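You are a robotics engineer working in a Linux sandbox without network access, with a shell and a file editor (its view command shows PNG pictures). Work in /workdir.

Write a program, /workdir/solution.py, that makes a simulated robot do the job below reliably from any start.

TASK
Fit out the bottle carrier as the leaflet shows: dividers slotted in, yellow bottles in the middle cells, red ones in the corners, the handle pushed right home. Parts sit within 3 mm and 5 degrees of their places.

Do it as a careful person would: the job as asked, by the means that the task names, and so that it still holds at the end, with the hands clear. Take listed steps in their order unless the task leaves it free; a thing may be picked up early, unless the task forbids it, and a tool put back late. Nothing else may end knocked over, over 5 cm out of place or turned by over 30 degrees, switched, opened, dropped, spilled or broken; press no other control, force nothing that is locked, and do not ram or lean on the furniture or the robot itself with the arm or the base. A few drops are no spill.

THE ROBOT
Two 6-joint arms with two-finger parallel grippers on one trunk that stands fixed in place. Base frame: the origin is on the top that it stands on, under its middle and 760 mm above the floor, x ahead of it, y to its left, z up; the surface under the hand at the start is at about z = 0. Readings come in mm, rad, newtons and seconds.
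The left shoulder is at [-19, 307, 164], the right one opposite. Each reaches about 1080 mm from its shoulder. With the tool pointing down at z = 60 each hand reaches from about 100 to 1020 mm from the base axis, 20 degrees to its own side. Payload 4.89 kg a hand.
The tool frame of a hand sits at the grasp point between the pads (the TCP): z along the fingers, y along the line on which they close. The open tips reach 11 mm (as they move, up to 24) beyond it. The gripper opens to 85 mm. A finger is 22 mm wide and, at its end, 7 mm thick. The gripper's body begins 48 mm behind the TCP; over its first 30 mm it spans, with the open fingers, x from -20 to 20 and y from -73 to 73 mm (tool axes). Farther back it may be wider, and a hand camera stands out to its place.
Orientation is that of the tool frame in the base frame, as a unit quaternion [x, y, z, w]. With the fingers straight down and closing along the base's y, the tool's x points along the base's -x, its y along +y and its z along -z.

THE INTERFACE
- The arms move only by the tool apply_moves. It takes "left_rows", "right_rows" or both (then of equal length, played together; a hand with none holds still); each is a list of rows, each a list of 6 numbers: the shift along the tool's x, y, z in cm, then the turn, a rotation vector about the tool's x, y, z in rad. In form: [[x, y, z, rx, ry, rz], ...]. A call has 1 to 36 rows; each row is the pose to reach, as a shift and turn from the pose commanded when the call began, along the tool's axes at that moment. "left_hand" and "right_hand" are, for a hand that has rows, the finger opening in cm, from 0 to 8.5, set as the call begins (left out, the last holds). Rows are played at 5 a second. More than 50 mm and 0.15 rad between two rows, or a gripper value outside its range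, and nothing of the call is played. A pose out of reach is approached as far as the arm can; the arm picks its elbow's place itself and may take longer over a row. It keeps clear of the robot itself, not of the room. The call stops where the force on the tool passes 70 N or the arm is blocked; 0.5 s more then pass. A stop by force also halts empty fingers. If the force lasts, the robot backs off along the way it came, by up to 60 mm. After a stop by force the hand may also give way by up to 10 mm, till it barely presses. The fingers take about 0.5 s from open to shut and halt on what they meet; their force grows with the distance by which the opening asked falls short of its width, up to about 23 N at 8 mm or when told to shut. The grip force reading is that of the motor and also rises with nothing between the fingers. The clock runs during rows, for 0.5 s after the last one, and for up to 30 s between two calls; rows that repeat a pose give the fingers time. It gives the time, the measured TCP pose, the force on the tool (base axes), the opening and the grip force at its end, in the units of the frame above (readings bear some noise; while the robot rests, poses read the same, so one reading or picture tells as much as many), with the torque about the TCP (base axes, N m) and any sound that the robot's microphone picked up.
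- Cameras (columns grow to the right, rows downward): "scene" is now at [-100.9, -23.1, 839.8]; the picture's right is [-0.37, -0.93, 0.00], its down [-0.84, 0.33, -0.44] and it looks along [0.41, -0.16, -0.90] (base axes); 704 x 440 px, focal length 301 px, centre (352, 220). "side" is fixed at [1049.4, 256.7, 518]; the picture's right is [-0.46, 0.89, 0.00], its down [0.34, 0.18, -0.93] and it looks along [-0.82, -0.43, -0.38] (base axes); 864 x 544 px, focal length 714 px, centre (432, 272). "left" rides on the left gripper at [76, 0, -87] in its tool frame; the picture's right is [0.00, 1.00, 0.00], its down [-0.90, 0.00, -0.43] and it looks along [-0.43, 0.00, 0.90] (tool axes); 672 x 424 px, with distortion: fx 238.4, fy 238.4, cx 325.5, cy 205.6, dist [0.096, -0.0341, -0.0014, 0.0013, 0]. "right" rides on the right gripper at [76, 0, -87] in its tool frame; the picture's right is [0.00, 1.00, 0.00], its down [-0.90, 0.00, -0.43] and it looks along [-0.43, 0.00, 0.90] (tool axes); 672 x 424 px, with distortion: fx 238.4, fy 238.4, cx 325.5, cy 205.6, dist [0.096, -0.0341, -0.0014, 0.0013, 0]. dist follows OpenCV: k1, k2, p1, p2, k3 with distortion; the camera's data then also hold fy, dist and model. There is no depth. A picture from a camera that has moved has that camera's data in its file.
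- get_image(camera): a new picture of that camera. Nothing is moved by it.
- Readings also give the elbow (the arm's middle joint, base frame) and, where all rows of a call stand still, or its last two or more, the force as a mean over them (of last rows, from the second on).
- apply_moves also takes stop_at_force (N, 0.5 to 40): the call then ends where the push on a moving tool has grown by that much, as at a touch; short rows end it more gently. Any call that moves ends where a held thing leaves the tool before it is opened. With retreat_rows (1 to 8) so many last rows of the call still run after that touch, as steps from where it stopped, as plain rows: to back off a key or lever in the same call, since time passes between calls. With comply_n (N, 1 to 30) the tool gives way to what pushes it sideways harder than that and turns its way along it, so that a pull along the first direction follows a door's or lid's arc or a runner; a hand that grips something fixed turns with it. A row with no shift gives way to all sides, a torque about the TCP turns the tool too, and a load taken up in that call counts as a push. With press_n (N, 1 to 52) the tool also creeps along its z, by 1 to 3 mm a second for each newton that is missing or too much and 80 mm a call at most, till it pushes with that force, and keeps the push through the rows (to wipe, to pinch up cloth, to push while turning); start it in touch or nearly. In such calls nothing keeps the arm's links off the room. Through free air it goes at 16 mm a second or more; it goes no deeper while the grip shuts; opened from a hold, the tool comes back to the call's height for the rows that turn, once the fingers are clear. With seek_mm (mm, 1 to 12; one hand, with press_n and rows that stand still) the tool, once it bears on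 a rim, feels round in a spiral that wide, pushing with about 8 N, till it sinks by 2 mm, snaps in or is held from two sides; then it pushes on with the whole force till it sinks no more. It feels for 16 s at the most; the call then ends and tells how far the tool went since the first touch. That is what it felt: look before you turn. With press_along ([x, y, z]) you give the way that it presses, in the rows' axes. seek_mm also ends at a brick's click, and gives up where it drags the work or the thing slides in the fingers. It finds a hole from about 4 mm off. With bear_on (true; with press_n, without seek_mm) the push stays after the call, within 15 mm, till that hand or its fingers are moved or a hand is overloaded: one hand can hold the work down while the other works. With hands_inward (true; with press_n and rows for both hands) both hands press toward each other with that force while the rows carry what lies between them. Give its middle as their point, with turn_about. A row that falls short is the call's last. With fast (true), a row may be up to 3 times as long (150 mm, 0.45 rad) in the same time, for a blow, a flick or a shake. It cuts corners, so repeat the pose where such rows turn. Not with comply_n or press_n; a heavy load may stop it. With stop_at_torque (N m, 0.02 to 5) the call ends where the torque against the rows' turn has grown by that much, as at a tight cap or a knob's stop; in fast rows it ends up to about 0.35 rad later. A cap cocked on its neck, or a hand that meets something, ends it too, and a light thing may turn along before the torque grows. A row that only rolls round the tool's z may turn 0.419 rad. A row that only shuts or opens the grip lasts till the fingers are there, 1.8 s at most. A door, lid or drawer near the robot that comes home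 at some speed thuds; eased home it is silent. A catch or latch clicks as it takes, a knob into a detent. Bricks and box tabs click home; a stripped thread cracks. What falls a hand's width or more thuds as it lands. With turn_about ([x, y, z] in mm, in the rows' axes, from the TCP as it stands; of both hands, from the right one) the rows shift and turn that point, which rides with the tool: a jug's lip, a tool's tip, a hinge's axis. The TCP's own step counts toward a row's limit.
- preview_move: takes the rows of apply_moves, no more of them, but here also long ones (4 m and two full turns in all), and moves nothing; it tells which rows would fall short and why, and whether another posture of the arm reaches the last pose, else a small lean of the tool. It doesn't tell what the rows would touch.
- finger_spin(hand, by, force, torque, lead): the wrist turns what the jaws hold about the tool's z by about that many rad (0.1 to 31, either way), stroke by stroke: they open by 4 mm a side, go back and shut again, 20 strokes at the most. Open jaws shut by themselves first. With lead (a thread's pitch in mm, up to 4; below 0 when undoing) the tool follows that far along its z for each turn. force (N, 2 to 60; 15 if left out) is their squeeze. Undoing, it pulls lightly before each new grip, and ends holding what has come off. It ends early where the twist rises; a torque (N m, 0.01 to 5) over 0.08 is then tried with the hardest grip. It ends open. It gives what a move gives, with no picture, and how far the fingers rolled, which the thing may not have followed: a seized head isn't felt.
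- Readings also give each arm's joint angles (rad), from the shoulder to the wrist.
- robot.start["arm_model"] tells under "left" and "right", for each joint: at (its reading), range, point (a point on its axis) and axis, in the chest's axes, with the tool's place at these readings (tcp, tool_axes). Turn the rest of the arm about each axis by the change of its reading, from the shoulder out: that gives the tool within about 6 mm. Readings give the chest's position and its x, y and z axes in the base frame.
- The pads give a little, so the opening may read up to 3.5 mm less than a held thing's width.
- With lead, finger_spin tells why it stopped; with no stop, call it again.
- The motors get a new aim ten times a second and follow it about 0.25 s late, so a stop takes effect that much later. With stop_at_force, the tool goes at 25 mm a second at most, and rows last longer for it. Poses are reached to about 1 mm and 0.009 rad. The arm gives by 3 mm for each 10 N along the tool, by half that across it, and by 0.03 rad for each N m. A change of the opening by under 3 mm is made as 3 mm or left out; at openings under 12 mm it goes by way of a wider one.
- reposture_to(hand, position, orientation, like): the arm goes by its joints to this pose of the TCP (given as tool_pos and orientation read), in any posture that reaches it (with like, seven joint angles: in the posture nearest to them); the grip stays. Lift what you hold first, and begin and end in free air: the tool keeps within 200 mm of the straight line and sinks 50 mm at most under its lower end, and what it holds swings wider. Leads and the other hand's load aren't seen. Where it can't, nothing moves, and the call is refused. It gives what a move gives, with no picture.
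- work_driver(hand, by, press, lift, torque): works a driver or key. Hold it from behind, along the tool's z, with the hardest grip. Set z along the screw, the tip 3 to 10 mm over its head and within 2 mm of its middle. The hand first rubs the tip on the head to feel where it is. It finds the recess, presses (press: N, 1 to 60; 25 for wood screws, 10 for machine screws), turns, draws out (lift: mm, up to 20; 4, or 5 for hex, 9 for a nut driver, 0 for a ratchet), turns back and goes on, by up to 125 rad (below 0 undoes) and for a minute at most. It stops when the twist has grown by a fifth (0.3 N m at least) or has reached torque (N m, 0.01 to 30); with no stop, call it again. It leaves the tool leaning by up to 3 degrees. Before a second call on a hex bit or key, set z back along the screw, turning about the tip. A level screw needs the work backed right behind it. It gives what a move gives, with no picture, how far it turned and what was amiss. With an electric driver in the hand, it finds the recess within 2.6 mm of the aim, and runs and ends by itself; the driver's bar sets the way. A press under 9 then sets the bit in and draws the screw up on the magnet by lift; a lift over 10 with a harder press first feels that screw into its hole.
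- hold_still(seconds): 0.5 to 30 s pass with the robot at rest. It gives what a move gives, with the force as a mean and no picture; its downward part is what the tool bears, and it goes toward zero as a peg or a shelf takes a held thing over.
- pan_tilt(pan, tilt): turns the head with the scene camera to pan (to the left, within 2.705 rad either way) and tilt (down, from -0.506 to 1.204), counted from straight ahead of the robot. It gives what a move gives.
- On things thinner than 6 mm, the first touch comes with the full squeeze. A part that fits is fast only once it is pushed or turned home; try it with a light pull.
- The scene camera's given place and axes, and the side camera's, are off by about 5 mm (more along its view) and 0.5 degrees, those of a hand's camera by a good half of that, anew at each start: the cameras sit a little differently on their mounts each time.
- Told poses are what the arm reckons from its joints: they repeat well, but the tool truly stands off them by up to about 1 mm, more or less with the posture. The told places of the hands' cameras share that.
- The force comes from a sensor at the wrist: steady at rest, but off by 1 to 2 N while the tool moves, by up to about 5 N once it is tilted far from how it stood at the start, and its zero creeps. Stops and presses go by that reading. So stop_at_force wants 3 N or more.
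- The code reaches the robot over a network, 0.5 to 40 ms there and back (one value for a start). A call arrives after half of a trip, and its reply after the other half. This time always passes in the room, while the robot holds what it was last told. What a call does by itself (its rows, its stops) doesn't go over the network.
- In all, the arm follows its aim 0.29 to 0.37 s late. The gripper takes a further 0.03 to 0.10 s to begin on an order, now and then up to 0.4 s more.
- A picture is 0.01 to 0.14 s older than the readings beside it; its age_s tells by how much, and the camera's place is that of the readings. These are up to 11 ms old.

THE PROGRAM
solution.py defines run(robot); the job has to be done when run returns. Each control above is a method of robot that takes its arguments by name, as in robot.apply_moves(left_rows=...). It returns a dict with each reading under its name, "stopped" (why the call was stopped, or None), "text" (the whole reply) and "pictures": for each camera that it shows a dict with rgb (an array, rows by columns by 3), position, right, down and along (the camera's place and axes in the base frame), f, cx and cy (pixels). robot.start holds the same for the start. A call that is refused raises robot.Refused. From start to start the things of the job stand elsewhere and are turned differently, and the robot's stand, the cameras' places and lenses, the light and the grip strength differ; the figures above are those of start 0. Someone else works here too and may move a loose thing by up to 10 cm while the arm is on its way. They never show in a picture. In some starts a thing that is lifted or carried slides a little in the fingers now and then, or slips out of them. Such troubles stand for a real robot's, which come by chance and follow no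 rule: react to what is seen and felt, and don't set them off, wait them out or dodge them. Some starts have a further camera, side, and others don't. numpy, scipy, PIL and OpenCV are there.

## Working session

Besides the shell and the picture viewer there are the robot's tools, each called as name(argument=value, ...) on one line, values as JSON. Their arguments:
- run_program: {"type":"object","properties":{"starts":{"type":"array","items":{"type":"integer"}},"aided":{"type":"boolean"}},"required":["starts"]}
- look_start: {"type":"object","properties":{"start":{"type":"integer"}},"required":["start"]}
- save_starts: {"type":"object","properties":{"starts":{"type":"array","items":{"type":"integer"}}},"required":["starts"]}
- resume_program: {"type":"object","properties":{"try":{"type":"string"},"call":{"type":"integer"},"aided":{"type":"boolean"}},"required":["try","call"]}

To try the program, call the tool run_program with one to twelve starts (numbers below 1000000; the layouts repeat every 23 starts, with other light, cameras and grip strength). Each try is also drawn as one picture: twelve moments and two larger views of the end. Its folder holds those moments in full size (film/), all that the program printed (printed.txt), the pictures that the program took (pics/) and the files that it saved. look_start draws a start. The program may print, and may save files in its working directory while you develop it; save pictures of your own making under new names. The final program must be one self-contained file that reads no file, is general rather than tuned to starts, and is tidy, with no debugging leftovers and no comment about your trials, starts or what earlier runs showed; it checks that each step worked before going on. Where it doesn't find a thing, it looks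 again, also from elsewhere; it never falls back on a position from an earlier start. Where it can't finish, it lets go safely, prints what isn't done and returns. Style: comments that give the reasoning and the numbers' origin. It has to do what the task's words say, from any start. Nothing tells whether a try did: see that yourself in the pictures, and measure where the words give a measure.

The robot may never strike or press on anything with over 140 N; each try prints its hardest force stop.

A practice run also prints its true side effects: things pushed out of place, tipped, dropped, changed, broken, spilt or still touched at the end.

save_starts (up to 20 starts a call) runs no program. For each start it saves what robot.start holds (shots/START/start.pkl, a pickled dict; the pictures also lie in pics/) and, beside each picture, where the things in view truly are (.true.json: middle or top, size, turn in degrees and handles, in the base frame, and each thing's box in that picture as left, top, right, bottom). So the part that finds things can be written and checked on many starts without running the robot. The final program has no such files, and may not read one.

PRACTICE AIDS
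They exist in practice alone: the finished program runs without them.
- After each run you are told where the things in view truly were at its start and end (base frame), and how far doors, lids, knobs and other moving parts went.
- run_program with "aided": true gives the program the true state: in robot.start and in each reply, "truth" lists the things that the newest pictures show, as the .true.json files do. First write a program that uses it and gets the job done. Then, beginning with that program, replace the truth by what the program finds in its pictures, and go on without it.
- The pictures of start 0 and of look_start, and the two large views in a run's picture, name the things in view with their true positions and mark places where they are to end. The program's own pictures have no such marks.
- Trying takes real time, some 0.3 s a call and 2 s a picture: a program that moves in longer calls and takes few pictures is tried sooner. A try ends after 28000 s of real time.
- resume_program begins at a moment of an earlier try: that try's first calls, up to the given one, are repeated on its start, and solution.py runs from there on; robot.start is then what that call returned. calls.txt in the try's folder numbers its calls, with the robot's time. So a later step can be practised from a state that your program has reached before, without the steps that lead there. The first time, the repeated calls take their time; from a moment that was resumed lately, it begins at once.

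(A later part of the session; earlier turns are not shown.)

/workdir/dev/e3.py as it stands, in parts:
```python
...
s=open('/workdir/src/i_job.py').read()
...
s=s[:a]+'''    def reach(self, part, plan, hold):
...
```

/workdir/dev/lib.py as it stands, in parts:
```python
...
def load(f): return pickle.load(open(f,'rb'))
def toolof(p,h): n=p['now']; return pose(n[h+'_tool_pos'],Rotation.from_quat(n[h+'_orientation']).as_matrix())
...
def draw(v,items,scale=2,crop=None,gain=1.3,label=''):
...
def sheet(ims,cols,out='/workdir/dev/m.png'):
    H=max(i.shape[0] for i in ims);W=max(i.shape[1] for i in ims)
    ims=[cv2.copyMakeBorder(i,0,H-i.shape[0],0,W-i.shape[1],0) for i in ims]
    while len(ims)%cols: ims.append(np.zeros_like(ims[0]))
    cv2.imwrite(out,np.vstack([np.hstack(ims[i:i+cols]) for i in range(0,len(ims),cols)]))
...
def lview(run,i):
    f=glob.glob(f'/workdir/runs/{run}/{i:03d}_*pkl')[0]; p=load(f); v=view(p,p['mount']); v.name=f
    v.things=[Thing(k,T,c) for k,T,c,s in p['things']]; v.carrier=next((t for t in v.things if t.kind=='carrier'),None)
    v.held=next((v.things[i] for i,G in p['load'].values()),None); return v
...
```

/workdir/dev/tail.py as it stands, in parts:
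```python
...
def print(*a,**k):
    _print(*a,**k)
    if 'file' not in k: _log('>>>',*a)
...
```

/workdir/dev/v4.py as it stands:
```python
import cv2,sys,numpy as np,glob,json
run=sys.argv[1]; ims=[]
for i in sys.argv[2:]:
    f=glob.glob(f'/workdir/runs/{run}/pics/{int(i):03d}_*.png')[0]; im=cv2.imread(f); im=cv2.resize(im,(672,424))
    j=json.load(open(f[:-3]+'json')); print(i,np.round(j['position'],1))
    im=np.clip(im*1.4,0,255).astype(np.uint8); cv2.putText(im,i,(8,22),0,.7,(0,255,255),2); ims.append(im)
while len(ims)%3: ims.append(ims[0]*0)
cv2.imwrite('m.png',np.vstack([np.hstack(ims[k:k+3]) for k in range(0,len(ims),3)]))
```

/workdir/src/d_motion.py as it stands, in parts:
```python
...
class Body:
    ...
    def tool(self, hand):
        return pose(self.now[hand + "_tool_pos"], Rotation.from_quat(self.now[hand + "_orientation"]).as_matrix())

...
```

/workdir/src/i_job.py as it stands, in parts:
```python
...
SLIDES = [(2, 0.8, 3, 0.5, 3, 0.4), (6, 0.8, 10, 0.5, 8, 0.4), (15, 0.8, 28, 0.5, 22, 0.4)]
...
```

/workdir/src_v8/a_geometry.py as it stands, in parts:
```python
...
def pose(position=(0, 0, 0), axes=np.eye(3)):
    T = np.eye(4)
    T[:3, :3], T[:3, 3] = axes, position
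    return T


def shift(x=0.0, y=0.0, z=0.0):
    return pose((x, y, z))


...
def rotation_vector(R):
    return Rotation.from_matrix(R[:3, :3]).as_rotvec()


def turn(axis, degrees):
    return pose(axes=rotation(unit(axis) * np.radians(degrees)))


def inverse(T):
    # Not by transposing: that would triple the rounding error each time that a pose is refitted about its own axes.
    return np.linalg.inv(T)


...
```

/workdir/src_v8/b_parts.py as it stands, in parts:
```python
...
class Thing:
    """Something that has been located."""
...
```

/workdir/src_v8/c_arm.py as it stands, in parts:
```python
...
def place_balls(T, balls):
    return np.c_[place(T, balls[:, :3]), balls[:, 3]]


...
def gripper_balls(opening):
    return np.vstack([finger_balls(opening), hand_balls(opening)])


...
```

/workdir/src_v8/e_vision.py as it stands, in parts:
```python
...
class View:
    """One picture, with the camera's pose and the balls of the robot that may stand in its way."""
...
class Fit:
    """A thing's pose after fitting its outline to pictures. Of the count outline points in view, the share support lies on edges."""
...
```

```bash
cd /workdir; grep -h -i -o "sound[^|]*\|click[^|]*\|thud[^|]*" runs/04[2-7]_*/log.txt | sort | uniq -c | sort -rn | head; for f in runs/0[34][0-9]_*/log.txt; do n=$(grep "leg<advance<push_home" $f | grep -v "f8.0" | grep -c TOUCH); [ $n -gt 0 ] && { echo $f $n; grep "leg<advance<push_home" $f | cut -c1-150 | head -6; }; done 2>/dev/null | head -120
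```

```text
runs/030_start59/log.txt 4
  l t893.9 n8 f6 p[222.5, -80.2, 211.4] F[0.2, 0.4, -0.1] M[-0.18, 0.03, 0.02] w15.2 leg<advance<push_home 
  l t897.5 n7 f6 p[222.0, -55.3, 210.9] F[-0.7, 1.3, -0.3] M[-0.35, 0.0, -0.01] w15.2 leg<advance<push_home 
  l t900.4 n7 f12 p[221.5, -44.4, 211.2] F[-0.1, 1.3, 0.2] M[-0.32, -0.04, 0.0] w15.2 leg<advance<push_home 
  l t901.9 n7 f8.0 p[221.4, -42.8, 210.9] F[-0.3, 0.6, 0.5] M[-0.21, -0.02, -0.03] w15.2 leg<advance<push_home stopped in row 5 (left hand): TOUCH
  l t992.2 n7 f6 p[221.9, -55.1, 211.7] F[-0.6, 0.3, 2.7] M[0.1, -0.01, 0.02] w15.5 leg<advance<push_home 
  l t993.9 n5 f20.0 p[222.0, -54.6, 210.5] F[-1.1, 0.2, 0.8] M[-0.4, -0.04, 0.03] w15.5 leg<advance<push_home stopped in row 5 (left hand): TOUCH
runs/030_start64/log.txt 5
  l t714.6 n8 f6 p[225.7, 15.9, 211.0] F[-0.1, -0.9, -0.8] M[0.16, -0.03, -0.01] w15.7 leg<advance<push_home 
  l t717.2 n7 f6 p[225.5, 37.1, 211.5] F[-0.2, -1.0, -0.3] M[0.19, 0.02, -0.02] w15.7 leg<advance<push_home stopped in row 7 (left hand): TOUCH
  l t719.5 n7 f12 p[225.3, 51.2, 211.8] F[0.2, -1.4, 0.4] M[0.05, 0.03, -0.02] w15.7 leg<advance<push_home 
  l t721.0 n8 f8.0 p[225.4, 53.1, 211.7] F[-0.1, -2.0, 0.7] M[0.1, -0.03, -0.01] w15.7 leg<advance<push_home stopped in row 5 (left hand): TOUCH
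  l t1013.7 n7 f6 p[225.5, 41.8, 212.9] F[-1.6, -0.1, 3.1] M[0.18, -0.08, 0.01] w15.7 leg<advance<push_home stopped in row 4 (left hand): TOUCH
  l t1015.7 n7 f12 p[225.4, 43.4, 212.9] F[-0.7, -0.6, 0.8] M[-0.05, -0.08, -0.06] w15.7 leg<advance<push_home stopped in row 6 (left hand): TOUCH
runs/031_start69/log.txt 3
  l t627.6 n8 f6 p[225.3, -83.6, 210.8] F[0.4, -0.6, 0.0] M[0.08, 0.03, 0.01] w15.6 leg<advance<push_home 
  l t630.1 n7 f6 p[225.2, -65.5, 212.2] F[0.2, -0.4, 0.0] M[0.11, 0.01, 0.03] w15.6 leg<advance<push_home stopped in row 7 (left hand): TOUCH
  l t631.8 n4 f20.0 p[225.5, -79.3, 209.7] F[0.3, 1.1, 2.5] M[-0.37, 0.02, 0.03] w15.6 leg<advance<push_home 
  l t633.7 n7 f6 p[225.6, -70.3, 209.1] F[-0.2, 0.3, 1.1] M[-0.1, -0.02, -0.03] w15.6 leg<advance<push_home stopped in row 6 (left hand): TOUCH
  l t635.4 n4 f20.0 p[225.3, -83.9, 213.5] F[-0.1, -0.4, -0.5] M[0.09, 0.01, 0.02] w15.6 leg<advance<push_home 
  l t637.9 n7 f6 p[225.1, -61.8, 213.1] F[-0.1, -0.1, -0.6] M[0.05, -0.02, -0.01] w15.6 leg<advance<push_home stopped in row 7 (left hand): TOUCH
runs/031_start76/log.txt 1
  l t652.8 n8 f6 p[223.8, -84.3, 210.0] F[-0.4, -1.8, 1.2] M[0.19, -0.07, 0.0] w15.6 leg<advance<push_home 
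  l t655.4 n7 f6 p[224.5, -65.2, 211.4] F[-0.7, 0.0, 1.3] M[0.17, -0.08, 0.01] w15.6 leg<advance<push_home stopped in row 7 (left hand): TOUCH
  l t657.7 n7 f12 p[224.7, -49.2, 211.7] F[-0.3, -2.1, 1.0] M[0.25, -0.07, 0.0] w15.6 leg<advance<push_home 
  l t659.1 n8 f8.0 p[224.7, -49.2, 211.7] F[0.0, -1.8, 1.7] M[0.22, -0.02, 0.0] w15.6 leg<advance<push_home stopped in row 4 (left hand): TOUCH
runs/031_start88/log.txt 1
  l t665.7 n8 f6 p[223.9, 16.6, 210.5] F[0.1, 0.0, 1.2] M[-0.02, -0.02, 0.06] w15.7 leg<advance<push_home 
  l t668.2 n7 f6 p[225.0, 35.6, 212.1] F[0.0, 0.4, 0.7] M[-0.04, 0.0, 0.01] w15.7 leg<advance<push_home stopped in row 7 (left hand): TOUCH
  l t670.5 n7 f12 p[224.4, 52.3, 212.5] F[0.5, -0.4, 1.4] M[-0.13, 0.02, 0.05] w15.7 leg<advance<push_home 
  l t671.7 n8 f8.0 p[224.3, 52.3, 212.4] F[0.1, -0.8, 1.5] M[0.07, 0.0, 0.01] w15.7 leg<advance<push_home stopped in row 4 (left hand): TOUCH
runs/038_start111/log.txt 1
  l t678.8 n8 f6 p[226.2, 16.4, 210.2] F[-0.1, -1.6, 0.3] M[0.15, 0.04, -0.05] w15.6 leg<advance<push_home 
  l t681.5 n7 f6 p[225.7, 36.7, 211.4] F[-0.5, -0.9, 0.4] M[0.23, -0.04, 0.0] w15.6 leg<advance<push_home stopped in row 7 (left hand): TOUCH
  l t683.9 n7 f12 p[225.6, 52.2, 211.6] F[0.5, -1.7, 0.6] M[0.27, 0.08, -0.01] w15.6 leg<advance<push_home 
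  l t685.4 n8 f8.0 p[225.5, 52.8, 211.4] F[0.1, -1.7, 1.2] M[0.22, 0.04, -0.04] w15.6 leg<advance<push_home stopped in row 5 (left hand): TOUCH
runs/038_start114/log.txt 1
  r t635.1 n8 f6 p[224.5, -81.1, 210.8] F[0.6, -0.3, -0.1] M[0.03, 0.03, 0.04] w15.5 leg<advance<push_home 
  r t637.7 n7 f6 p[224.9, -61.1, 211.0] F[0.0, 0.2, 0.3] M[0.01, 0.01, -0.01] w15.5 leg<advance<push_home stopped in row 7 (right hand): TOUCH
  r t639.9 n7 f12 p[225.0, -45.0, 211.1] F[0.3, -0.4, -0.1] M[0.1, 0.05, -0.02] w15.5 leg<advance<push_home 
  r t641.2 n8 f8.0 p[225.0, -44.7, 211.0] F[-0.1, -0.8, 0.0] M[0.04, 0.01, -0.01] w15.5 leg<advance<push_home stopped in row 4 (right hand): TOUCH
runs/038_start130/log.txt 1
  l t773.2 n8 f6 p[223.3, -33.9, 212.3] F[-0.1, -0.4, -0.3] M[-0.04, -0.05, -0.01] w15.6 leg<advance<push_home 
  l t775.9 n7 f6 p[223.6, -14.2, 212.7] F[-0.2, 0.2, -0.1] M[-0.01, -0.04, -0.01] w15.6 leg<advance<push_home stopped in row 7 (left hand): TOUCH
  l t778.3 n7 f12 p[223.8, 1.9, 213.1] F[0.3, -2.0, 2.6] M[0.2, 0.03, 0.0] w15.6 leg<advance<push_home 
  l t779.8 n8 f8.0 p[223.8, 2.8, 213.1] F[0.1, -1.0, -0.4] M[-0.04, -0.02, -0.04] w15.6 leg<advance<push_home stopped in row 5 (left hand): TOUCH
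runs/038_start44/log.txt 1
  r t645.0 n8 f6 p[224.6, -83.5, 211.3] F[0.5, 0.5, -0.5] M[-0.13, 0.04, 0.02] w15.5 leg<advance<push_home 
  r t647.5 n7 f6 p[224.8, -64.9, 211.3] F[0.3, 1.0, -0.4] M[-0.17, 0.0, 0.05] w15.5 leg<advance<push_home stopped in row 7 (right hand): TOUCH
  r t649.9 n7 f12 p[225.3, -46.8, 211.9] F[0.1, -0.6, 2.0] M[-0.08, -0.03, 0.02] w15.5 leg<advance<push_home 
  r t651.3 n7 f8.0 p[225.1, -46.6, 211.9] F[-0.3, 0.4, 0.3] M[-0.26, -0.09, 0.04] w15.5 leg<advance<push_home stopped in row 4 (right hand): TOUCH
runs/042_start103/log.txt 1
  l t665.8 n8 f6 p[226.7, 16.4, 210.8] F[1.3, -1.3, 0.6] M[0.17, 0.18, -0.01] w15.6 leg<advance<push_home 
  l t668.2 n7 f6 p[226.0, 32.4, 208.9] F[1.3, 0.5, 0.6] M[-0.14, 0.19, 0.02] w15.6 leg<advance<push_home stopped in row 6 (left hand): TOUCH
  l t670.6 n4 f20.0 p[225.7, 18.5, 212.3] F[1.4, 0.7, -2.5] M[0.26, 0.22, -0.01] w15.6 leg<advance<push_home 
  l t672.9 n7 f6 p[225.6, 40.4, 212.6] F[1.2, -0.4, -2.1] M[0.13, 0.24, 0.05] w15.6 leg<advance<push_home 
  l t675.1 n7 f12 p[225.5, 52.1, 212.7] F[0.6, -1.9, -2.6] M[0.22, 0.11, 0.01] w15.6 leg<advance<push_home 
  l t676.7 n8 f8.0 p[225.6, 54.2, 212.8] F[1.4, 0.0, -3.4] M[0.11, 0.17, 0.0] w15.6 leg<advance<push_home stopped in row 5 (left hand): TOUCH
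runs/042_start104/log.txt 2
  l t693.7 n8 f6 p[223.9, 16.0, 210.3] F[-0.9, 1.0, 1.1] M[-0.16, -0.18, 0.03] w15.6 leg<advance<push_home 
  l t696.3 n7 f6 p[224.2, 31.8, 208.5] F[-0.5, 1.3, 1.6] M[-0.3, -0.09, 0.03] w15.6 leg<advance<push_home stopped in row 7 (left hand): TOUCH
  l t698.1 n4 f20.0 p[224.0, 18.7, 211.2] F[-0.3, 1.2, -1.0] M[0.11, -0.04, 0.01] w15.6 leg<advance<push_home 
  l t700.4 n7 f6 p[224.6, 36.6, 211.2] F[0.4, 0.8, 0.1] M[-0.02, -0.12, -0.04] w15.6 leg<advance<push_home stopped in row 7 (left hand): TOUCH
  l t702.7 n7 f12 p[224.4, 50.8, 211.3] F[-0.6, -1.3, -2.7] M[0.09, -0.18, -0.03] w15.6 leg<advance<push_home 
  l t704.2 n8 f8.0 p[224.2, 53.4, 211.3] F[-0.2, 0.3, 0.1] M[-0.01, -0.1, 0.0] w15.6 leg<advance<push_home stopped in row 5 (left hand): TOUCH
runs/042_start108/log.txt 1
  l t647.9 n8 f6 p[225.7, -33.2, 212.4] F[-0.8, 0.4, -0.1] M[-0.1, -0.08, -0.02] w15.5 leg<advance<push_home 
  l t650.5 n7 f6 p[225.2, -12.9, 212.7] F[-0.6, 0.7, 0.6] M[-0.01, -0.02, -0.01] w15.5 leg<advance<push_home stopped in row 7 (left hand): TOUCH
  l t652.9 n7 f12 p[225.3, 2.9, 212.9] F[-0.1, 0.0, -0.5] M[0.04, 0.07, -0.02] w15.5 leg<advance<push_home 
  l t654.4 n7 f8.0 p[225.1, 3.8, 212.6] F[-0.4, -0.1, -0.3] M[0.01, 0.05, -0.07] w15.5 leg<advance<push_home stopped in row 5 (left hand): TOUCH
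runs/043_start112/log.txt 1
  r t697.4 n8 f6 p[225.5, -83.7, 210.1] F[-0.2, 0.3, 0.0] M[-0.03, 0.01, -0.05] w15.5 leg<advance<push_home 
  r t699.9 n7 f6 p[225.0, -64.6, 210.1] F[-0.5, 0.4, 0.5] M[-0.02, -0.06, 0.0] w15.5 leg<advance<push_home stopped in row 7 (right hand): TOUCH
  r t702.2 n7 f12 p[225.1, -46.6, 211.1] F[-0.1, -3.0, 0.0] M[0.07, -0.05, -0.01] w15.5 leg<advance<push_home 
  r t703.5 n7 f8.0 p[225.1, -46.4, 210.9] F[-0.7, 0.1, 0.2] M[-0.02, -0.12, -0.02] w15.5 leg<advance<push_home stopped in row 4 (right hand): TOUCH
runs/043_start118/log.txt 1
  r t642.7 n8 f6 p[225.5, -83.7, 211.8] F[0.8, -1.7, 0.2] M[0.19, 0.17, -0.02] w15.7 leg<advance<push_home 
  r t646.1 n7 f6 p[225.1, -62.6, 212.3] F[0.8, -0.7, 0.3] M[0.2, 0.13, -0.01] w15.7 leg<advance<push_home stopped in row 7 (right hand): TOUCH
  r t648.3 n7 f12 p[224.9, -47.4, 212.2] F[0.6, -1.3, 0.2] M[0.24, 0.12, -0.01] w15.7 leg<advance<push_home 
  r t649.9 n8 f8.0 p[224.9, -46.3, 212.0] F[0.8, -2.4, 0.2] M[0.22, 0.12, -0.01] w15.7 leg<advance<push_home stopped in row 5 (right hand): TOUCH
runs/043_start119/log.txt 1
  r t650.4 n8 f6 p[225.7, -82.9, 210.5] F[-0.6, -0.2, -0.4] M[0.05, -0.05, -0.04] w15.6 leg<advance<push_home 
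  r t652.9 n7 f6 p[225.0, -63.5, 210.3] F[-1.4, -0.7, 3.3] M[-0.17, 0.0, -0.06] w15.6 leg<advance<push_home stopped in row 7 (right hand): TOUCH
  r t655.2 n7 f12 p[225.1, -46.6, 210.7] F[-0.4, -1.3, -0.3] M[0.08, -0.04, 0.0] w15.2 leg<advance<push_home 
  r t656.5 n8 f8.0 p[225.1, -46.6, 210.7] F[-0.5, -1.1, -0.6] M[0.02, -0.05, -0.03] w15.2 leg<advance<push_home stopped in row 4 (right hand): TOUCH
runs/044_start128/log.txt 1
  r t652.3 n8 f6 p[223.6, -81.9, 210.2] F[-0.1, -0.9, 0.9] M[0.11, -0.01, 0.0] w15.6 leg<advance<push_home 
  r t654.8 n7 f6 p[223.6, -63.3, 210.9] F[0.5, -0.5, 0.4] M[0.1, 0.08, 0.01] w15.6 leg<advance<push_home stopped in row 7 (right hand): TOUCH
  r t657.2 n7 f12 p[223.9, -45.9, 211.1] F[0.5, -0.9, 0.1] M[0.17, 0.04, 0.01] w15.6 leg<advance<push_home 
  r t658.5 n7 f8.0 p[223.9, -45.7, 211.0] F[0.2, -1.8, 0.6] M[0.08, 0.0, 0.0] w15.6 leg<advance<push_home stopped in row 4 (right hand): TOUCH
runs/047_start214/log.txt 7
  r t673.0 n8 f6 p[225.0, -83.4, 210.3] F[0.0, 0.4, 0.5] M[-0.05, 0.04, -0.05] w15.7 leg<advance<push_home 
  r t675.5 n7 f6 p[225.3, -65.4, 210.9] F[0.2, 0.5, 0.8] M[-0.01, 0.1, 0.0] w15.7 leg<advance<push_home stopped in row 7 (right hand): TOUCH
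  r t677.2 n4 f20.0 p[224.7, -79.4, 215.4] F[0.4, 0.7, -2.0] M[0.1, 0.06, 0.03] w15.7 leg<advance<push_home 
  r t679.3 n7 f6 p[225.2, -67.6, 214.5] F[0.1, 1.2, -1.5] M[0.15, 0.01, 0.01] w15.7 leg<advance<push_home stopped in row 7 (right hand): TOUCH
  r t681.1 n4 f20.0 p[225.1, -81.7, 209.2] F[-0.2, 2.0, 2.3] M[-0.37, 0.01, 0.02] w15.7 leg<advance<push_home 
  r t683.2 n7 f6 p[225.4, -68.6, 209.1] F[0.3, 0.6, 2.8] M[-0.37, 0.06, 0.02] w15.7 leg<advance<push_home stopped in row 6 (right hand): TOUCH
```

```bash
cd /workdir/dev; cat > t_pic.py <<'E'
from lib import *
ims=[]
for i in (36,38,40,42,44,46):
    pass
E
ls ../runs/046_start229/pics | head -50 | grep png | tr '\n' ' '
```

```text
000_left.png 000_right.png 000_scene.png 000_side.png 007_scene.png 009_right.png 012_right.png 015_right.png 017_right.png 020_right.png 024_left.png 026_left.png 029_left.png 031_left.png 034_left.png 037_left.png 040_left.png 047_left.png 049_left.png 052_left.png 054_left.png 057_left.png 059_left.png 062_left.png 066_left.png 
```

```bash
cd /workdir/dev; python v4.py 046_start229 37 40 47 49 52 54 57 59 62
```

```text
37 [371.8 208.6 368.3]
40 [372.5 208.7 233.8]
47 [369.7 -62.7 258.9]
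49 [369.6 -63.  358.4]
52 [369.7 -63.7 258.8]
54 [369.  -63.9 358.2]
57 [369.1 -64.  258.2]
59 [368.9 -63.4 358.2]
62 [369.3 -63.6 258.3]
```

View /workdir/dev/m.png

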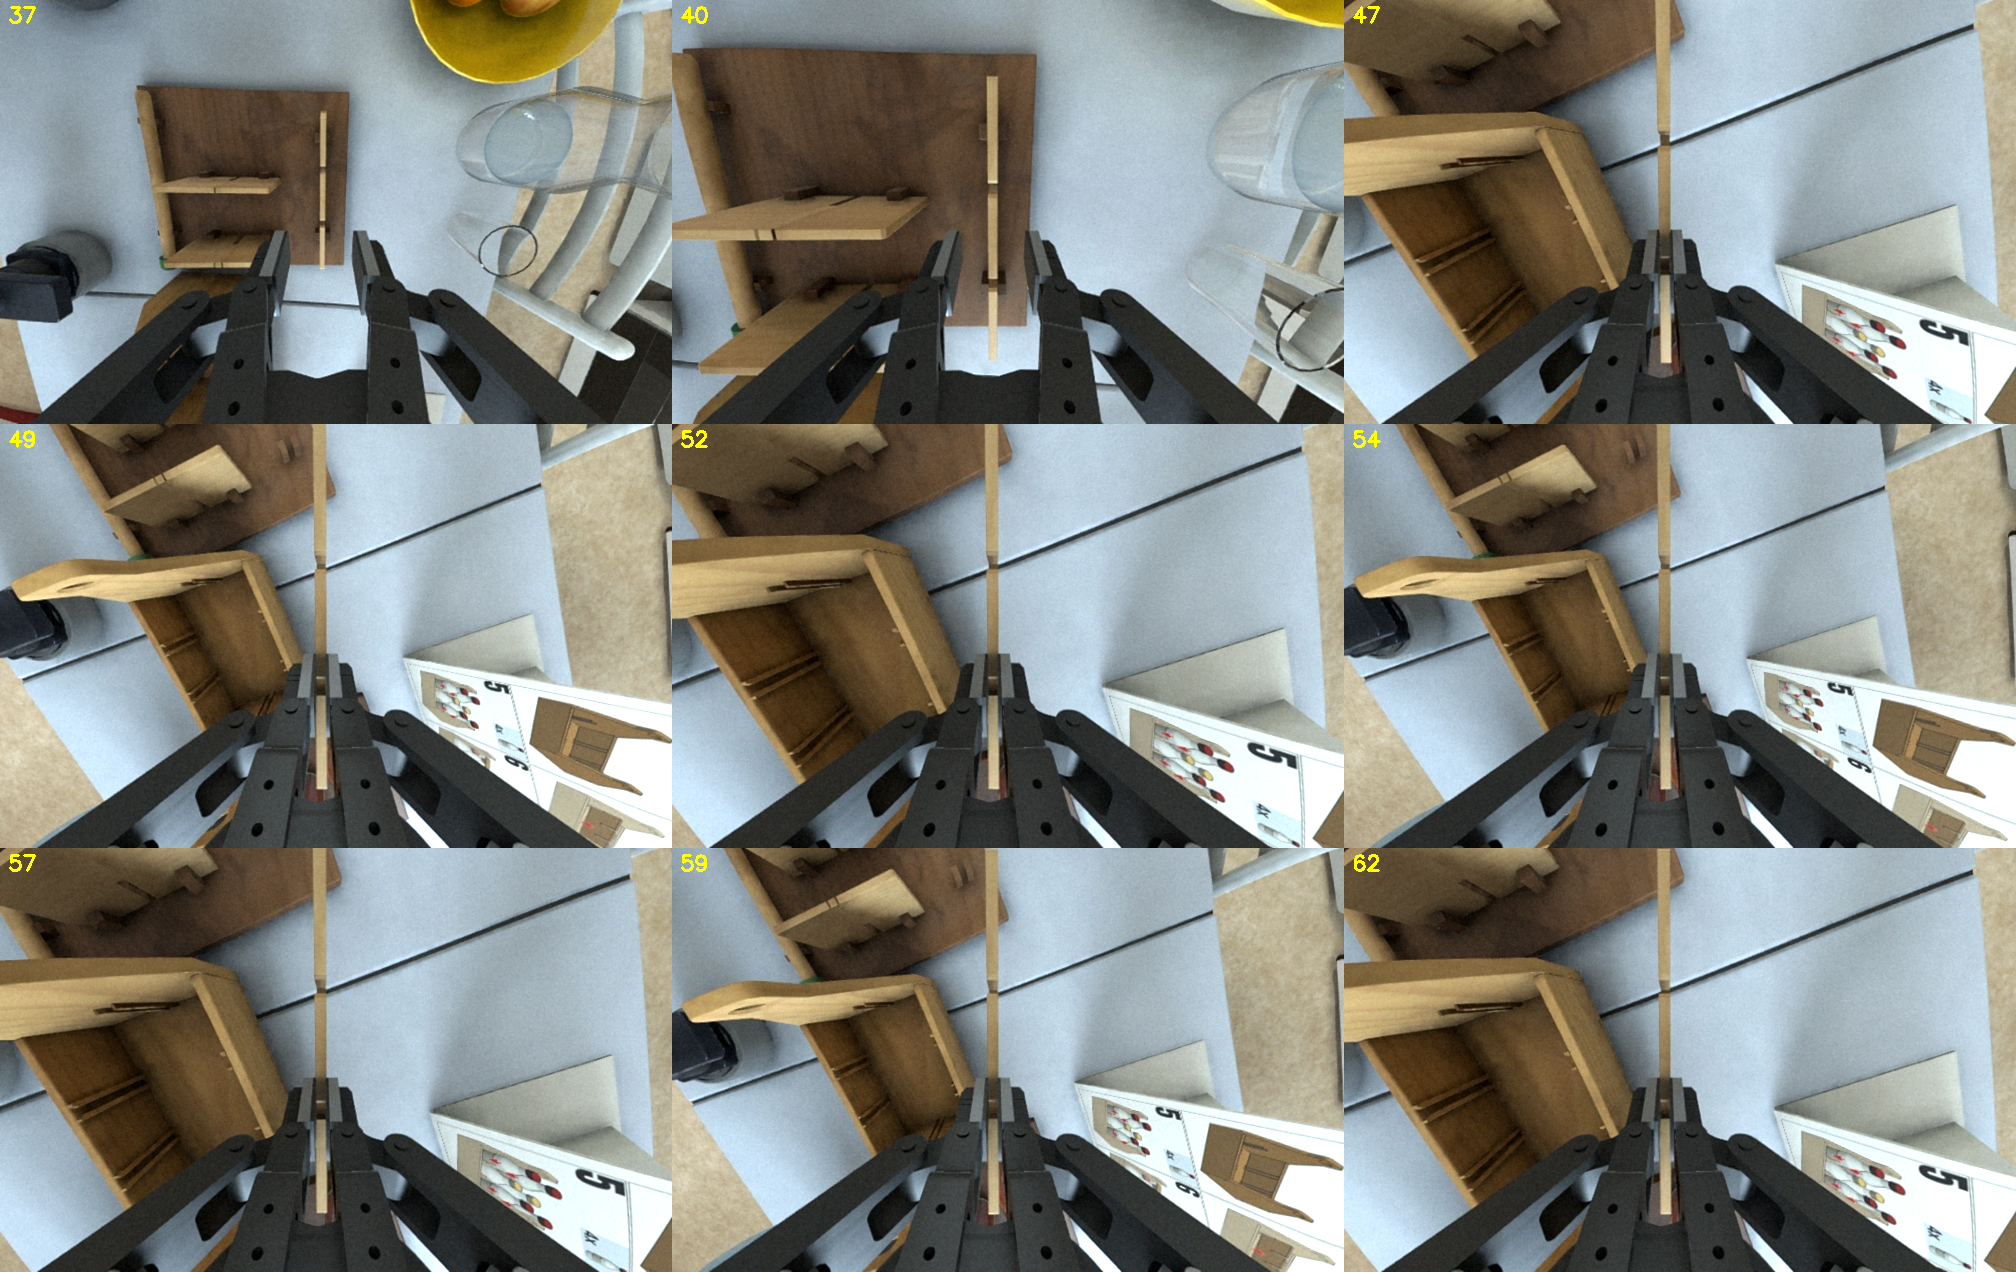

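```bash
cd /workdir/dev; cat > t_229.py <<'E'
from lib import *
import json
ref=lview('047_start229',14); P=ref.p
tool0=toolof(P,'left'); cam_in_tool=inverse(tool0)@ref.told; i,G=P['load']['left']
print('G',G)
ims=[draw(ref,[(ref.held,[t for t in ref.things if t is not ref.held])],2,(250,0,400,424),label='ref')]
for k in (47,49,52,62):
    f=glob.glob(f'/workdir/runs/046_start229/pics/{k:03d}_left.png')[0]; j=json.load(open(f[:-3]+'json'))
    p=dict(j,rgb=cv2.imread(f)[:,:,::-1].copy())
    v=View(p,P['mount'],np.zeros((0,4))); tool=v.told@inverse(cam_in_tool)
    b=place_balls(tool,gripper_balls(6.1)); v.blockers=b[np.linalg.norm(b[:,:3]-v.told[:3,3],axis=1)>b[:,3]+30]; v.p=p; v.name=str(k)
    part=Thing('long',tool@inverse(G)); pads=tool@shift(0,0,8); oth=[t for t in ref.things if t is not ref.held]
    fits=[Fit([v],part,oth,SLIDES[0],pads,search=False),Fit([v],part,oth,SLIDES[1],pads),Fit([v],part,oth,SLIDES[2],pads)]
    for q in fits: print(k,round(q.support,2),q.count,q.numbers)
    if k in(47,52):
        ims.append(draw(v,[(part,oth)],2,(250,0,400,424)))
        ims+= [draw(v,[(Thing('long',q.pose),oth)],2,(250,0,400,424),label='%.2f'%q.support) for q in fits[1:]]
sheet(ims,7)
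E
python t_229.py
```

```text
G [[ 0.98 -0.    0.21  0.02]
 [-0.   -1.   -0.   -0.  ]
 [ 0.21  0.   -0.98 64.01]
 [ 0.    0.    0.    1.  ]]
47 0.22 56 [ 0.07 -0.03  0.5  -0.01  0.26 -0.03]
47 0.44 48 [-1.49 -0.07 -6.93  0.01 -2.4  -0.05]
47 0.36 54 [ -2.36  -0.08 -13.5   -0.    19.45  -0.03]
49 0.24 55 [-0.24 -0.04 -0.18  0.    0.05 -0.04]
49 0.4 50 [-5.77 -0.08 -6.47 -0.    4.15 -0.05]
49 0.36 56 [-15.32  -0.02   2.38  -0.01  15.16  -0.03]
52 0.25 55 [ 0.02 -0.07 -0.16 -0.01 -0.2  -0.05]
52 0.46 50 [-5.57 -0.08 -6.67 -0.    4.19 -0.05]
52 0.53 51 [-7.46 -0.03 -5.14 -0.    2.83 -0.05]
62 0.3 56 [-0.57 -0.03 -0.83 -0.01  1.15 -0.04]
62 0.54 49 [-4.14 -0.11 -8.27 -0.01  5.63 -0.05]
62 0.4 55 [-14.53  -0.03   1.73  -0.01  14.48  -0.02]
```

View /workdir/dev/m.png

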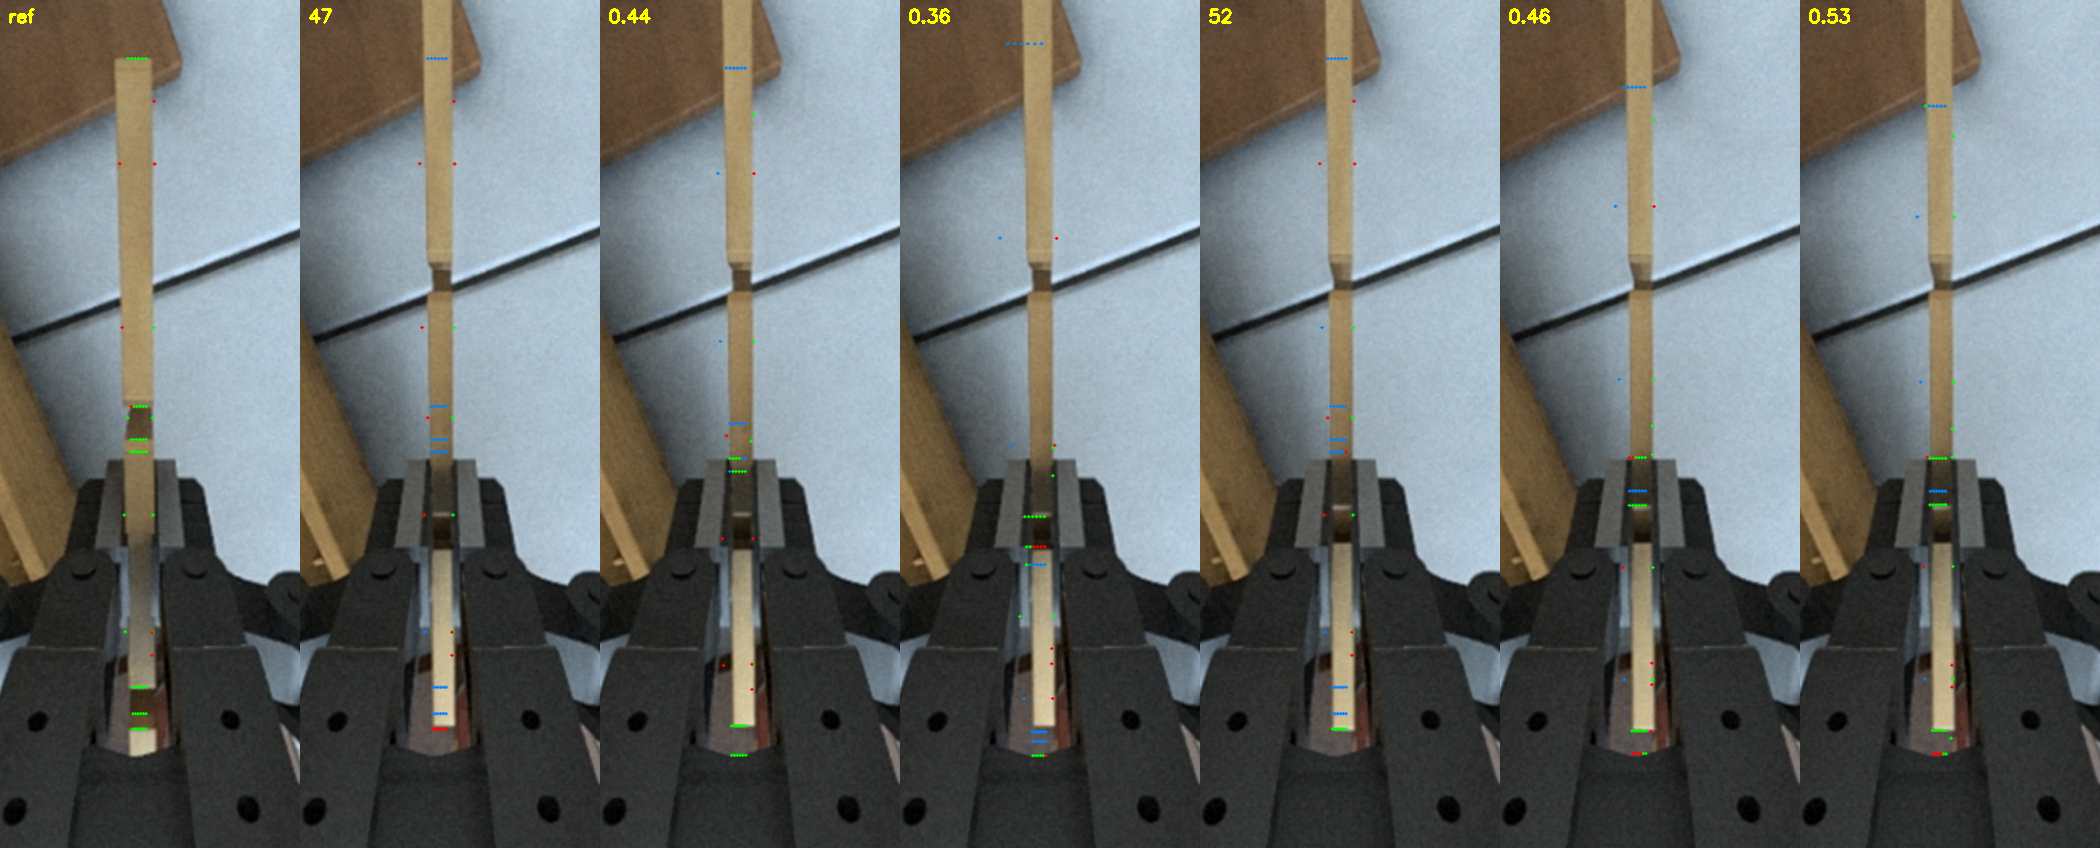

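```bash
cd /workdir/dev; cat > t_229b.py <<'E'
from lib import *
import json,time
ref=lview('047_start229',14); P=ref.p
tool0=toolof(P,'left'); cam_in_tool=inverse(tool0)@ref.told; i,G=P['load']['left']
ims=[]
for k in (47,49,52,62):
    f=glob.glob(f'/workdir/runs/046_start229/pics/{k:03d}_left.png')[0]; j=json.load(open(f[:-3]+'json'))
    p=dict(j,rgb=cv2.imread(f)[:,:,::-1].copy())
    v=View(p,P['mount'],np.zeros((0,4))); tool=v.told@inverse(cam_in_tool)
    b=place_balls(tool,gripper_balls(6.1)); v.blockers=b[np.linalg.norm(b[:,:3]-v.told[:3,3],axis=1)>b[:,3]+30]; v.p=p; v.name=str(k)
    part=Thing('long',tool@inverse(G)); pads=tool@shift(0,0,8); oth=[t for t in ref.things if t is not ref.held]
    out=[]; t=time.time()
    for x in range(-50,51,10):
        for z in (0,15,30):
          for a in (-15,0,15):
            T=pads@shift(x,0,z)@turn(Y,a)@inverse(pads)@part.pose
            q=Fit([v],Thing('long',T),oth,SLIDES[1],pads); d=inverse(pads)@q.pose@inverse(part.pose)@pads
            out.append((q.support,q.count,d[:3,3].round(1),np.degrees(rotation_vector(d))[1].round(1),q))
    out.sort(key=lambda o:-o[0]); print(k,time.time()-t)
    for o in out[:4]: print('  ',round(o[0],2),*o[1:4])
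    ims.append(draw(v,[(Thing('long',out[0][4].pose),oth)],2,(250,0,400,424),label='%.2f'%out[0][0]))
sheet(ims,4)
E
python t_229b.py
```

```text
47 3.8701212406158447
   0.82 34 [-39.    0.    3.9] -16.6
   0.8 59 [23.  -0.  31.9] -0.6
   0.79 59 [23.1 -0.  31.8] -0.7
   0.69 49 [-45.1   0.1  18.6] -5.0
49 3.7501986026763916
   0.76 33 [-35.4   0.1  -1.7] -23.0
   0.75 61 [21.2  0.  36.6] -4.9
   0.71 61 [21.3  0.  36.6] -5.0
   0.67 49 [-41.6   0.1  17.1] -4.6
52 3.7529566287994385
   0.87 35 [-35.4   0.1  -1.3] -23.0
   0.84 61 [20.8  0.  37.3] -5.4
   0.81 61 [21. -0. 37.] -5.2
   0.79 49 [-41.8   0.1  17.3] -5.3
62 3.640310525894165
   0.87 49 [-42.2   0.1  17.3] -6.5
   0.85 49 [-42.    0.1  17.2] -6.3
   0.83 49 [-42.4   0.1  17.5] -7.0
   0.83 34 [-35.4   0.   -1.3] -23.6
```

View /workdir/dev/m.png

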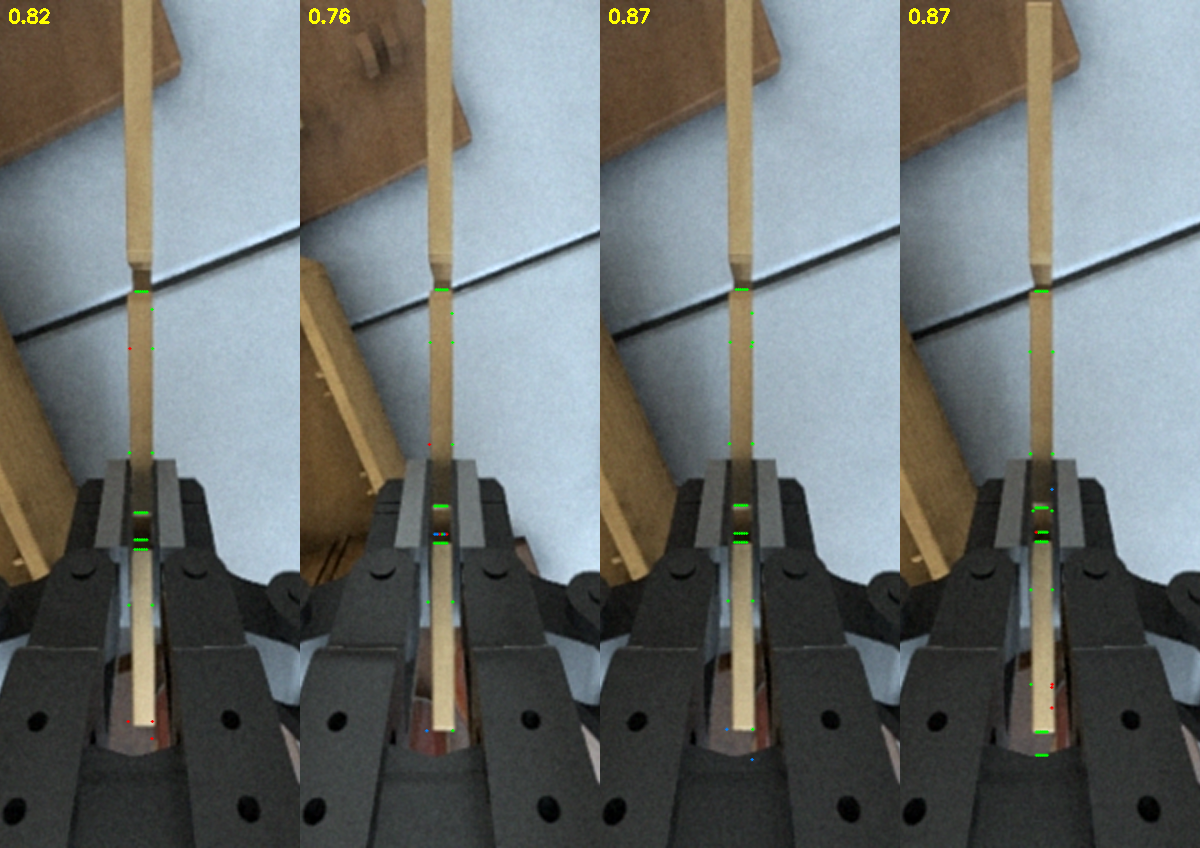

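```bash
cd /workdir/dev; cat > t_marg.py <<'E'
import glob,re,numpy as np,collections
rows=[]
for f in sorted(glob.glob('/workdir/runs/03[5-9]_*/log.txt')+glob.glob('/workdir/runs/04*/log.txt')):
    cur=[];pic=None
    def flush():
        if len(cur)>=2 and cur[0][0]!='bottle':
            best=cur[0];bi=0
            for i,(m,c) in enumerate(zip((.05,.08),cur[1:])):
                if c[1]>best[1]+m and c[1]*c[2]>best[1]*best[2]: best=c;bi=i+1
            rows.append((f.split('/')[3],pic,bi,*best,cur[0][1],cur[0][3]))
    for l in open(f):
        if l.startswith('PIC'): flush(); cur=[]; pic=' '.join(l.split()[1:4:2])
        m=re.match(r'\s+fit (\w+) s([\d.]+) n(\d+) \[(.*?)\].*ERR\[(.*?)\].*measure_load',l)
        if m: cur.append((m[1],float(m[2]),int(m[3]),round(float(np.linalg.norm(eval(m[5]))),1),m[4]))
    flush()
print(len(rows))
for kind in('long','short','handle'):
    for bi in (0,1,2):
        R=[r for r in rows if r[3]==kind and r[2]==bi]
        if R: print(kind,bi,len(R),'support pct',np.percentile([r[4] for r in R],[0,5,25,50]).round(2),'err pct',np.percentile([r[6] for r in R],[50,95,100]).round(1))
for r in rows:
    if (r[2]>0 and r[4]<.66) or r[6]>4: print(r)
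E
python t_marg.py
```

```text
1003
long 0 170 support pct [0.52 0.63 0.7  0.79] err pct [1.  1.7 2.3]
long 1 33 support pct [0.32 0.33 0.73 0.78] err pct [ 1.2 45.1 47.5]
short 0 410 support pct [0.37 0.71 0.81 0.86] err pct [0.9 2.1 6.2]
short 1 26 support pct [0.69 0.73 0.77 0.82] err pct [1.1 4.5 5.8]
short 2 1 support pct [0.81 0.81 0.81 0.81] err pct [0.7 0.7 0.7]
handle 0 349 support pct [0.16 0.59 0.66 0.72] err pct [1.2 3.  6.6]
handle 1 14 support pct [0.55 0.56 0.61 0.69] err pct [ 3.4  7.6 10.4]
('036_start101', '074_sight sight<leg<advance', 1, 'handle', 0.73, 103, 5.7, '-1.9, -0.3, -1.6, 0.0, 3.1, -0.1', 0.62, 2.0)
('036_start101', '075_sight sight<leg<advance', 0, 'handle', 0.74, 101, 6.6, '-0.1, 0.0, -0.4, 0.0, 0.4, -0.1', 0.74, 6.6)
('036_start101', '076_sight sight<leg<advance', 0, 'handle', 0.76, 102, 5.9, '-0.2, 0.1, 0.2, -0.0, 0.2, 0.0', 0.76, 5.9)
('036_start101', '077_sight sight<leg<advance', 0, 'handle', 0.74, 101, 5.5, '-0.3, 0.2, 0.4, -0.0, -0.7, 0.0', 0.74, 5.5)
('036_start101', '078_sight sight<leg<advance', 0, 'handle', 0.75, 102, 5.8, '-0.2, -0.3, 0.3, 0.0, 0.3, -0.0', 0.75, 5.8)
('036_start101', '079_sight sight<leg<advance', 1, 'handle', 0.77, 103, 10.4, '0.1, -0.3, -4.0, 0.0, 3.1, -0.2', 0.66, 4.2)
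('036_start101', '080_sight sight<leg<advance', 1, 'handle', 0.78, 104, 4.2, '-0.5, 0.4, 5.6, -0.1, -4.7, 0.3', 0.6, 10.6)
('036_start101', '081_sight sight<leg<advance', 0, 'handle', 0.73, 105, 4.7, '-0.0, -0.0, -0.8, 0.0, 1.3, -0.0', 0.73, 4.7)
('036_start101', '082_sight sight<leg<advance', 1, 'handle', 0.74, 102, 6.1, '-1.3, 0.2, -1.0, -0.0, -1.0, -0.1', 0.61, 4.7)
('036_start101', '083_sight sight<leg<advance', 0, 'handle', 0.73, 105, 6.3, '-0.1, -0.3, 0.5, 0.0, 0.3, -0.0', 0.73, 6.3)
('036_start101', '084_sight sight<leg<advance', 0, 'handle', 0.74, 102, 5.7, '-0.0, 0.2, -0.1, -0.0, 0.2, 0.0', 0.74, 5.7)
('036_start101', '085_sight sight<leg<advance', 0, 'handle', 0.75, 103, 6.1, '0.1, -0.1, -0.4, 0.0, 1.1, -0.1', 0.75, 6.1)
('036_start101', '086_sight sight<leg<advance', 0, 'handle', 0.75, 103, 6.2, '0.0, 0.0, -0.2, -0.0, 0.2, -0.0', 0.75, 6.2)
('036_start101', '087_sight sight<leg<advance', 0, 'handle', 0.69, 100, 5.6, '-0.1, 0.1, 1.3, -0.0, -1.2, 0.1', 0.69, 5.6)
('036_start101', '088_sight sight<leg<advance', 0, 'handle', 0.78, 100, 4.6, '-0.1, -0.0, 0.9, -0.0, -0.4, 0.0', 0.78, 4.6)
('036_start101', '089_sight sight<leg<advance', 0, 'handle', 0.69, 104, 4.7, '-0.0, -0.2, -0.1, 0.0, -0.0, 0.0', 0.69, 4.7)
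('036_start101', '090_sight sight<leg<advance', 0, 'handle', 0.67, 94, 4.6, '0.0, 0.4, 0.3, -0.0, 0.1, 0.0', 0.67, 4.6)
('037_start121', '032_sight sight<leg<advance', 1, 'handle', 0.57, 102, 2.1, '1.2, -0.3, 0.9, -0.0, -5.4, -0.2', 0.33, 4.6)
('037_start121', '034_sight sight<leg<advance', 1, 'handle', 0.59, 91, 5.9, '1.1, -0.1, 2.3, -0.0, -3.7, -0.2', 0.42, 6.0)
('037_start121', '035_sight sight<leg<advance', 0, 'handle', 0.16, 90, 5.6, '-0.6, -0.1, -0.2, 0.0, -0.1, -0.0', 0.16, 5.6)
('037_start121', '036_sight sight<leg<advance', 0, 'handle', 0.58, 89, 5.5, '-0.6, 0.5, -0.4, -0.0, -0.5, 0.1', 0.58, 5.5)
('038_start104', '055_set_down set_down<turn_over<stand_up', 1, 'short', 0.76, 51, 5.2, '-3.4, 0.1, 5.0, -0.0, 1.7, 0.0', 0.67, 0.7)
('038_start104', '056_set_down set_down<turn_over<stand_up', 0, 'short', 0.81, 51, 5.5, '-0.3, 0.1, 0.2, -0.0, 0.1, 0.0', 0.81, 5.5)
('038_start104', '109_set_down set_down<turn_over<stand_up', 1, 'short', 0.85, 51, 5.8, '-4.2, 0.0, 5.6, -0.0, 1.6, 0.0', 0.65, 0.7)
('038_start104', '110_set_down set_down<turn_over<stand_up', 0, 'short', 0.85, 51, 5.7, '-0.2, -0.0, 0.4, 0.0, 0.1, 0.0', 0.85, 5.7)
('038_start98', '014_sight sight<arrive<_step', 1, 'long', 0.32, 50, 43.9, '-3.4, -0.0, -9.3, -0.0, -0.3, 0.0', 0.06, 34.2)
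('038_start98', '015_sight sight<leg<advance', 1, 'long', 0.33, 47, 47.5, '-2.6, -0.0, -12.5, -0.0, -3.0, 0.0', 0.06, 35.2)
('038_start98', '016_set_down set_down<let_go<_step', 1, 'long', 0.33, 47, 47.0, '-3.0, -0.0, -11.5, -0.0, -3.2, 0.0', 0.06, 34.7)
('038_start98', '110_sight sight<leg<advance', 0, 'short', 0.61, 46, 6.2, '0.0, -0.0, 0.5, -0.0, 0.3, 0.0', 0.61, 6.2)
('042_start103', '086_sight sight<leg<advance', 1, 'handle', 0.59, 88, 1.1, '0.7, 0.3, -2.2, -0.0, 1.3, -0.0', 0.53, 1.2)
('042_start104', '014_sight sight<arrive<_step', 1, 'long', 0.52, 48, 1.4, '0.8, -0.1, 1.9, -0.0, 0.0, -0.0', 0.17, 4.0)
('042_start104', '086_sight sight<leg<advance', 1, 'handle', 0.55, 89, 1.2, '1.6, -0.3, -2.4, 0.0, 0.8, -0.0', 0.48, 0.9)
('043_start115', '081_sight sight<leg<advance', 1, 'handle', 0.67, 84, 4.1, '1.8, 0.3, 0.3, -0.0, 1.6, 0.0', 0.61, 3.2)
('043_start115', '082_sight sight<leg<advance', 1, 'handle', 0.66, 71, 5.0, '0.0, 0.2, 0.2, -0.0, 1.5, -0.1', 0.6, 3.5)
('044_start123', '016_sight sight<leg<advance', 1, 'long', 0.62, 53, 1.5, '-0.9, 0.2, 0.7, 0.0, -0.9, 0.0', 0.54, 1.4)
```

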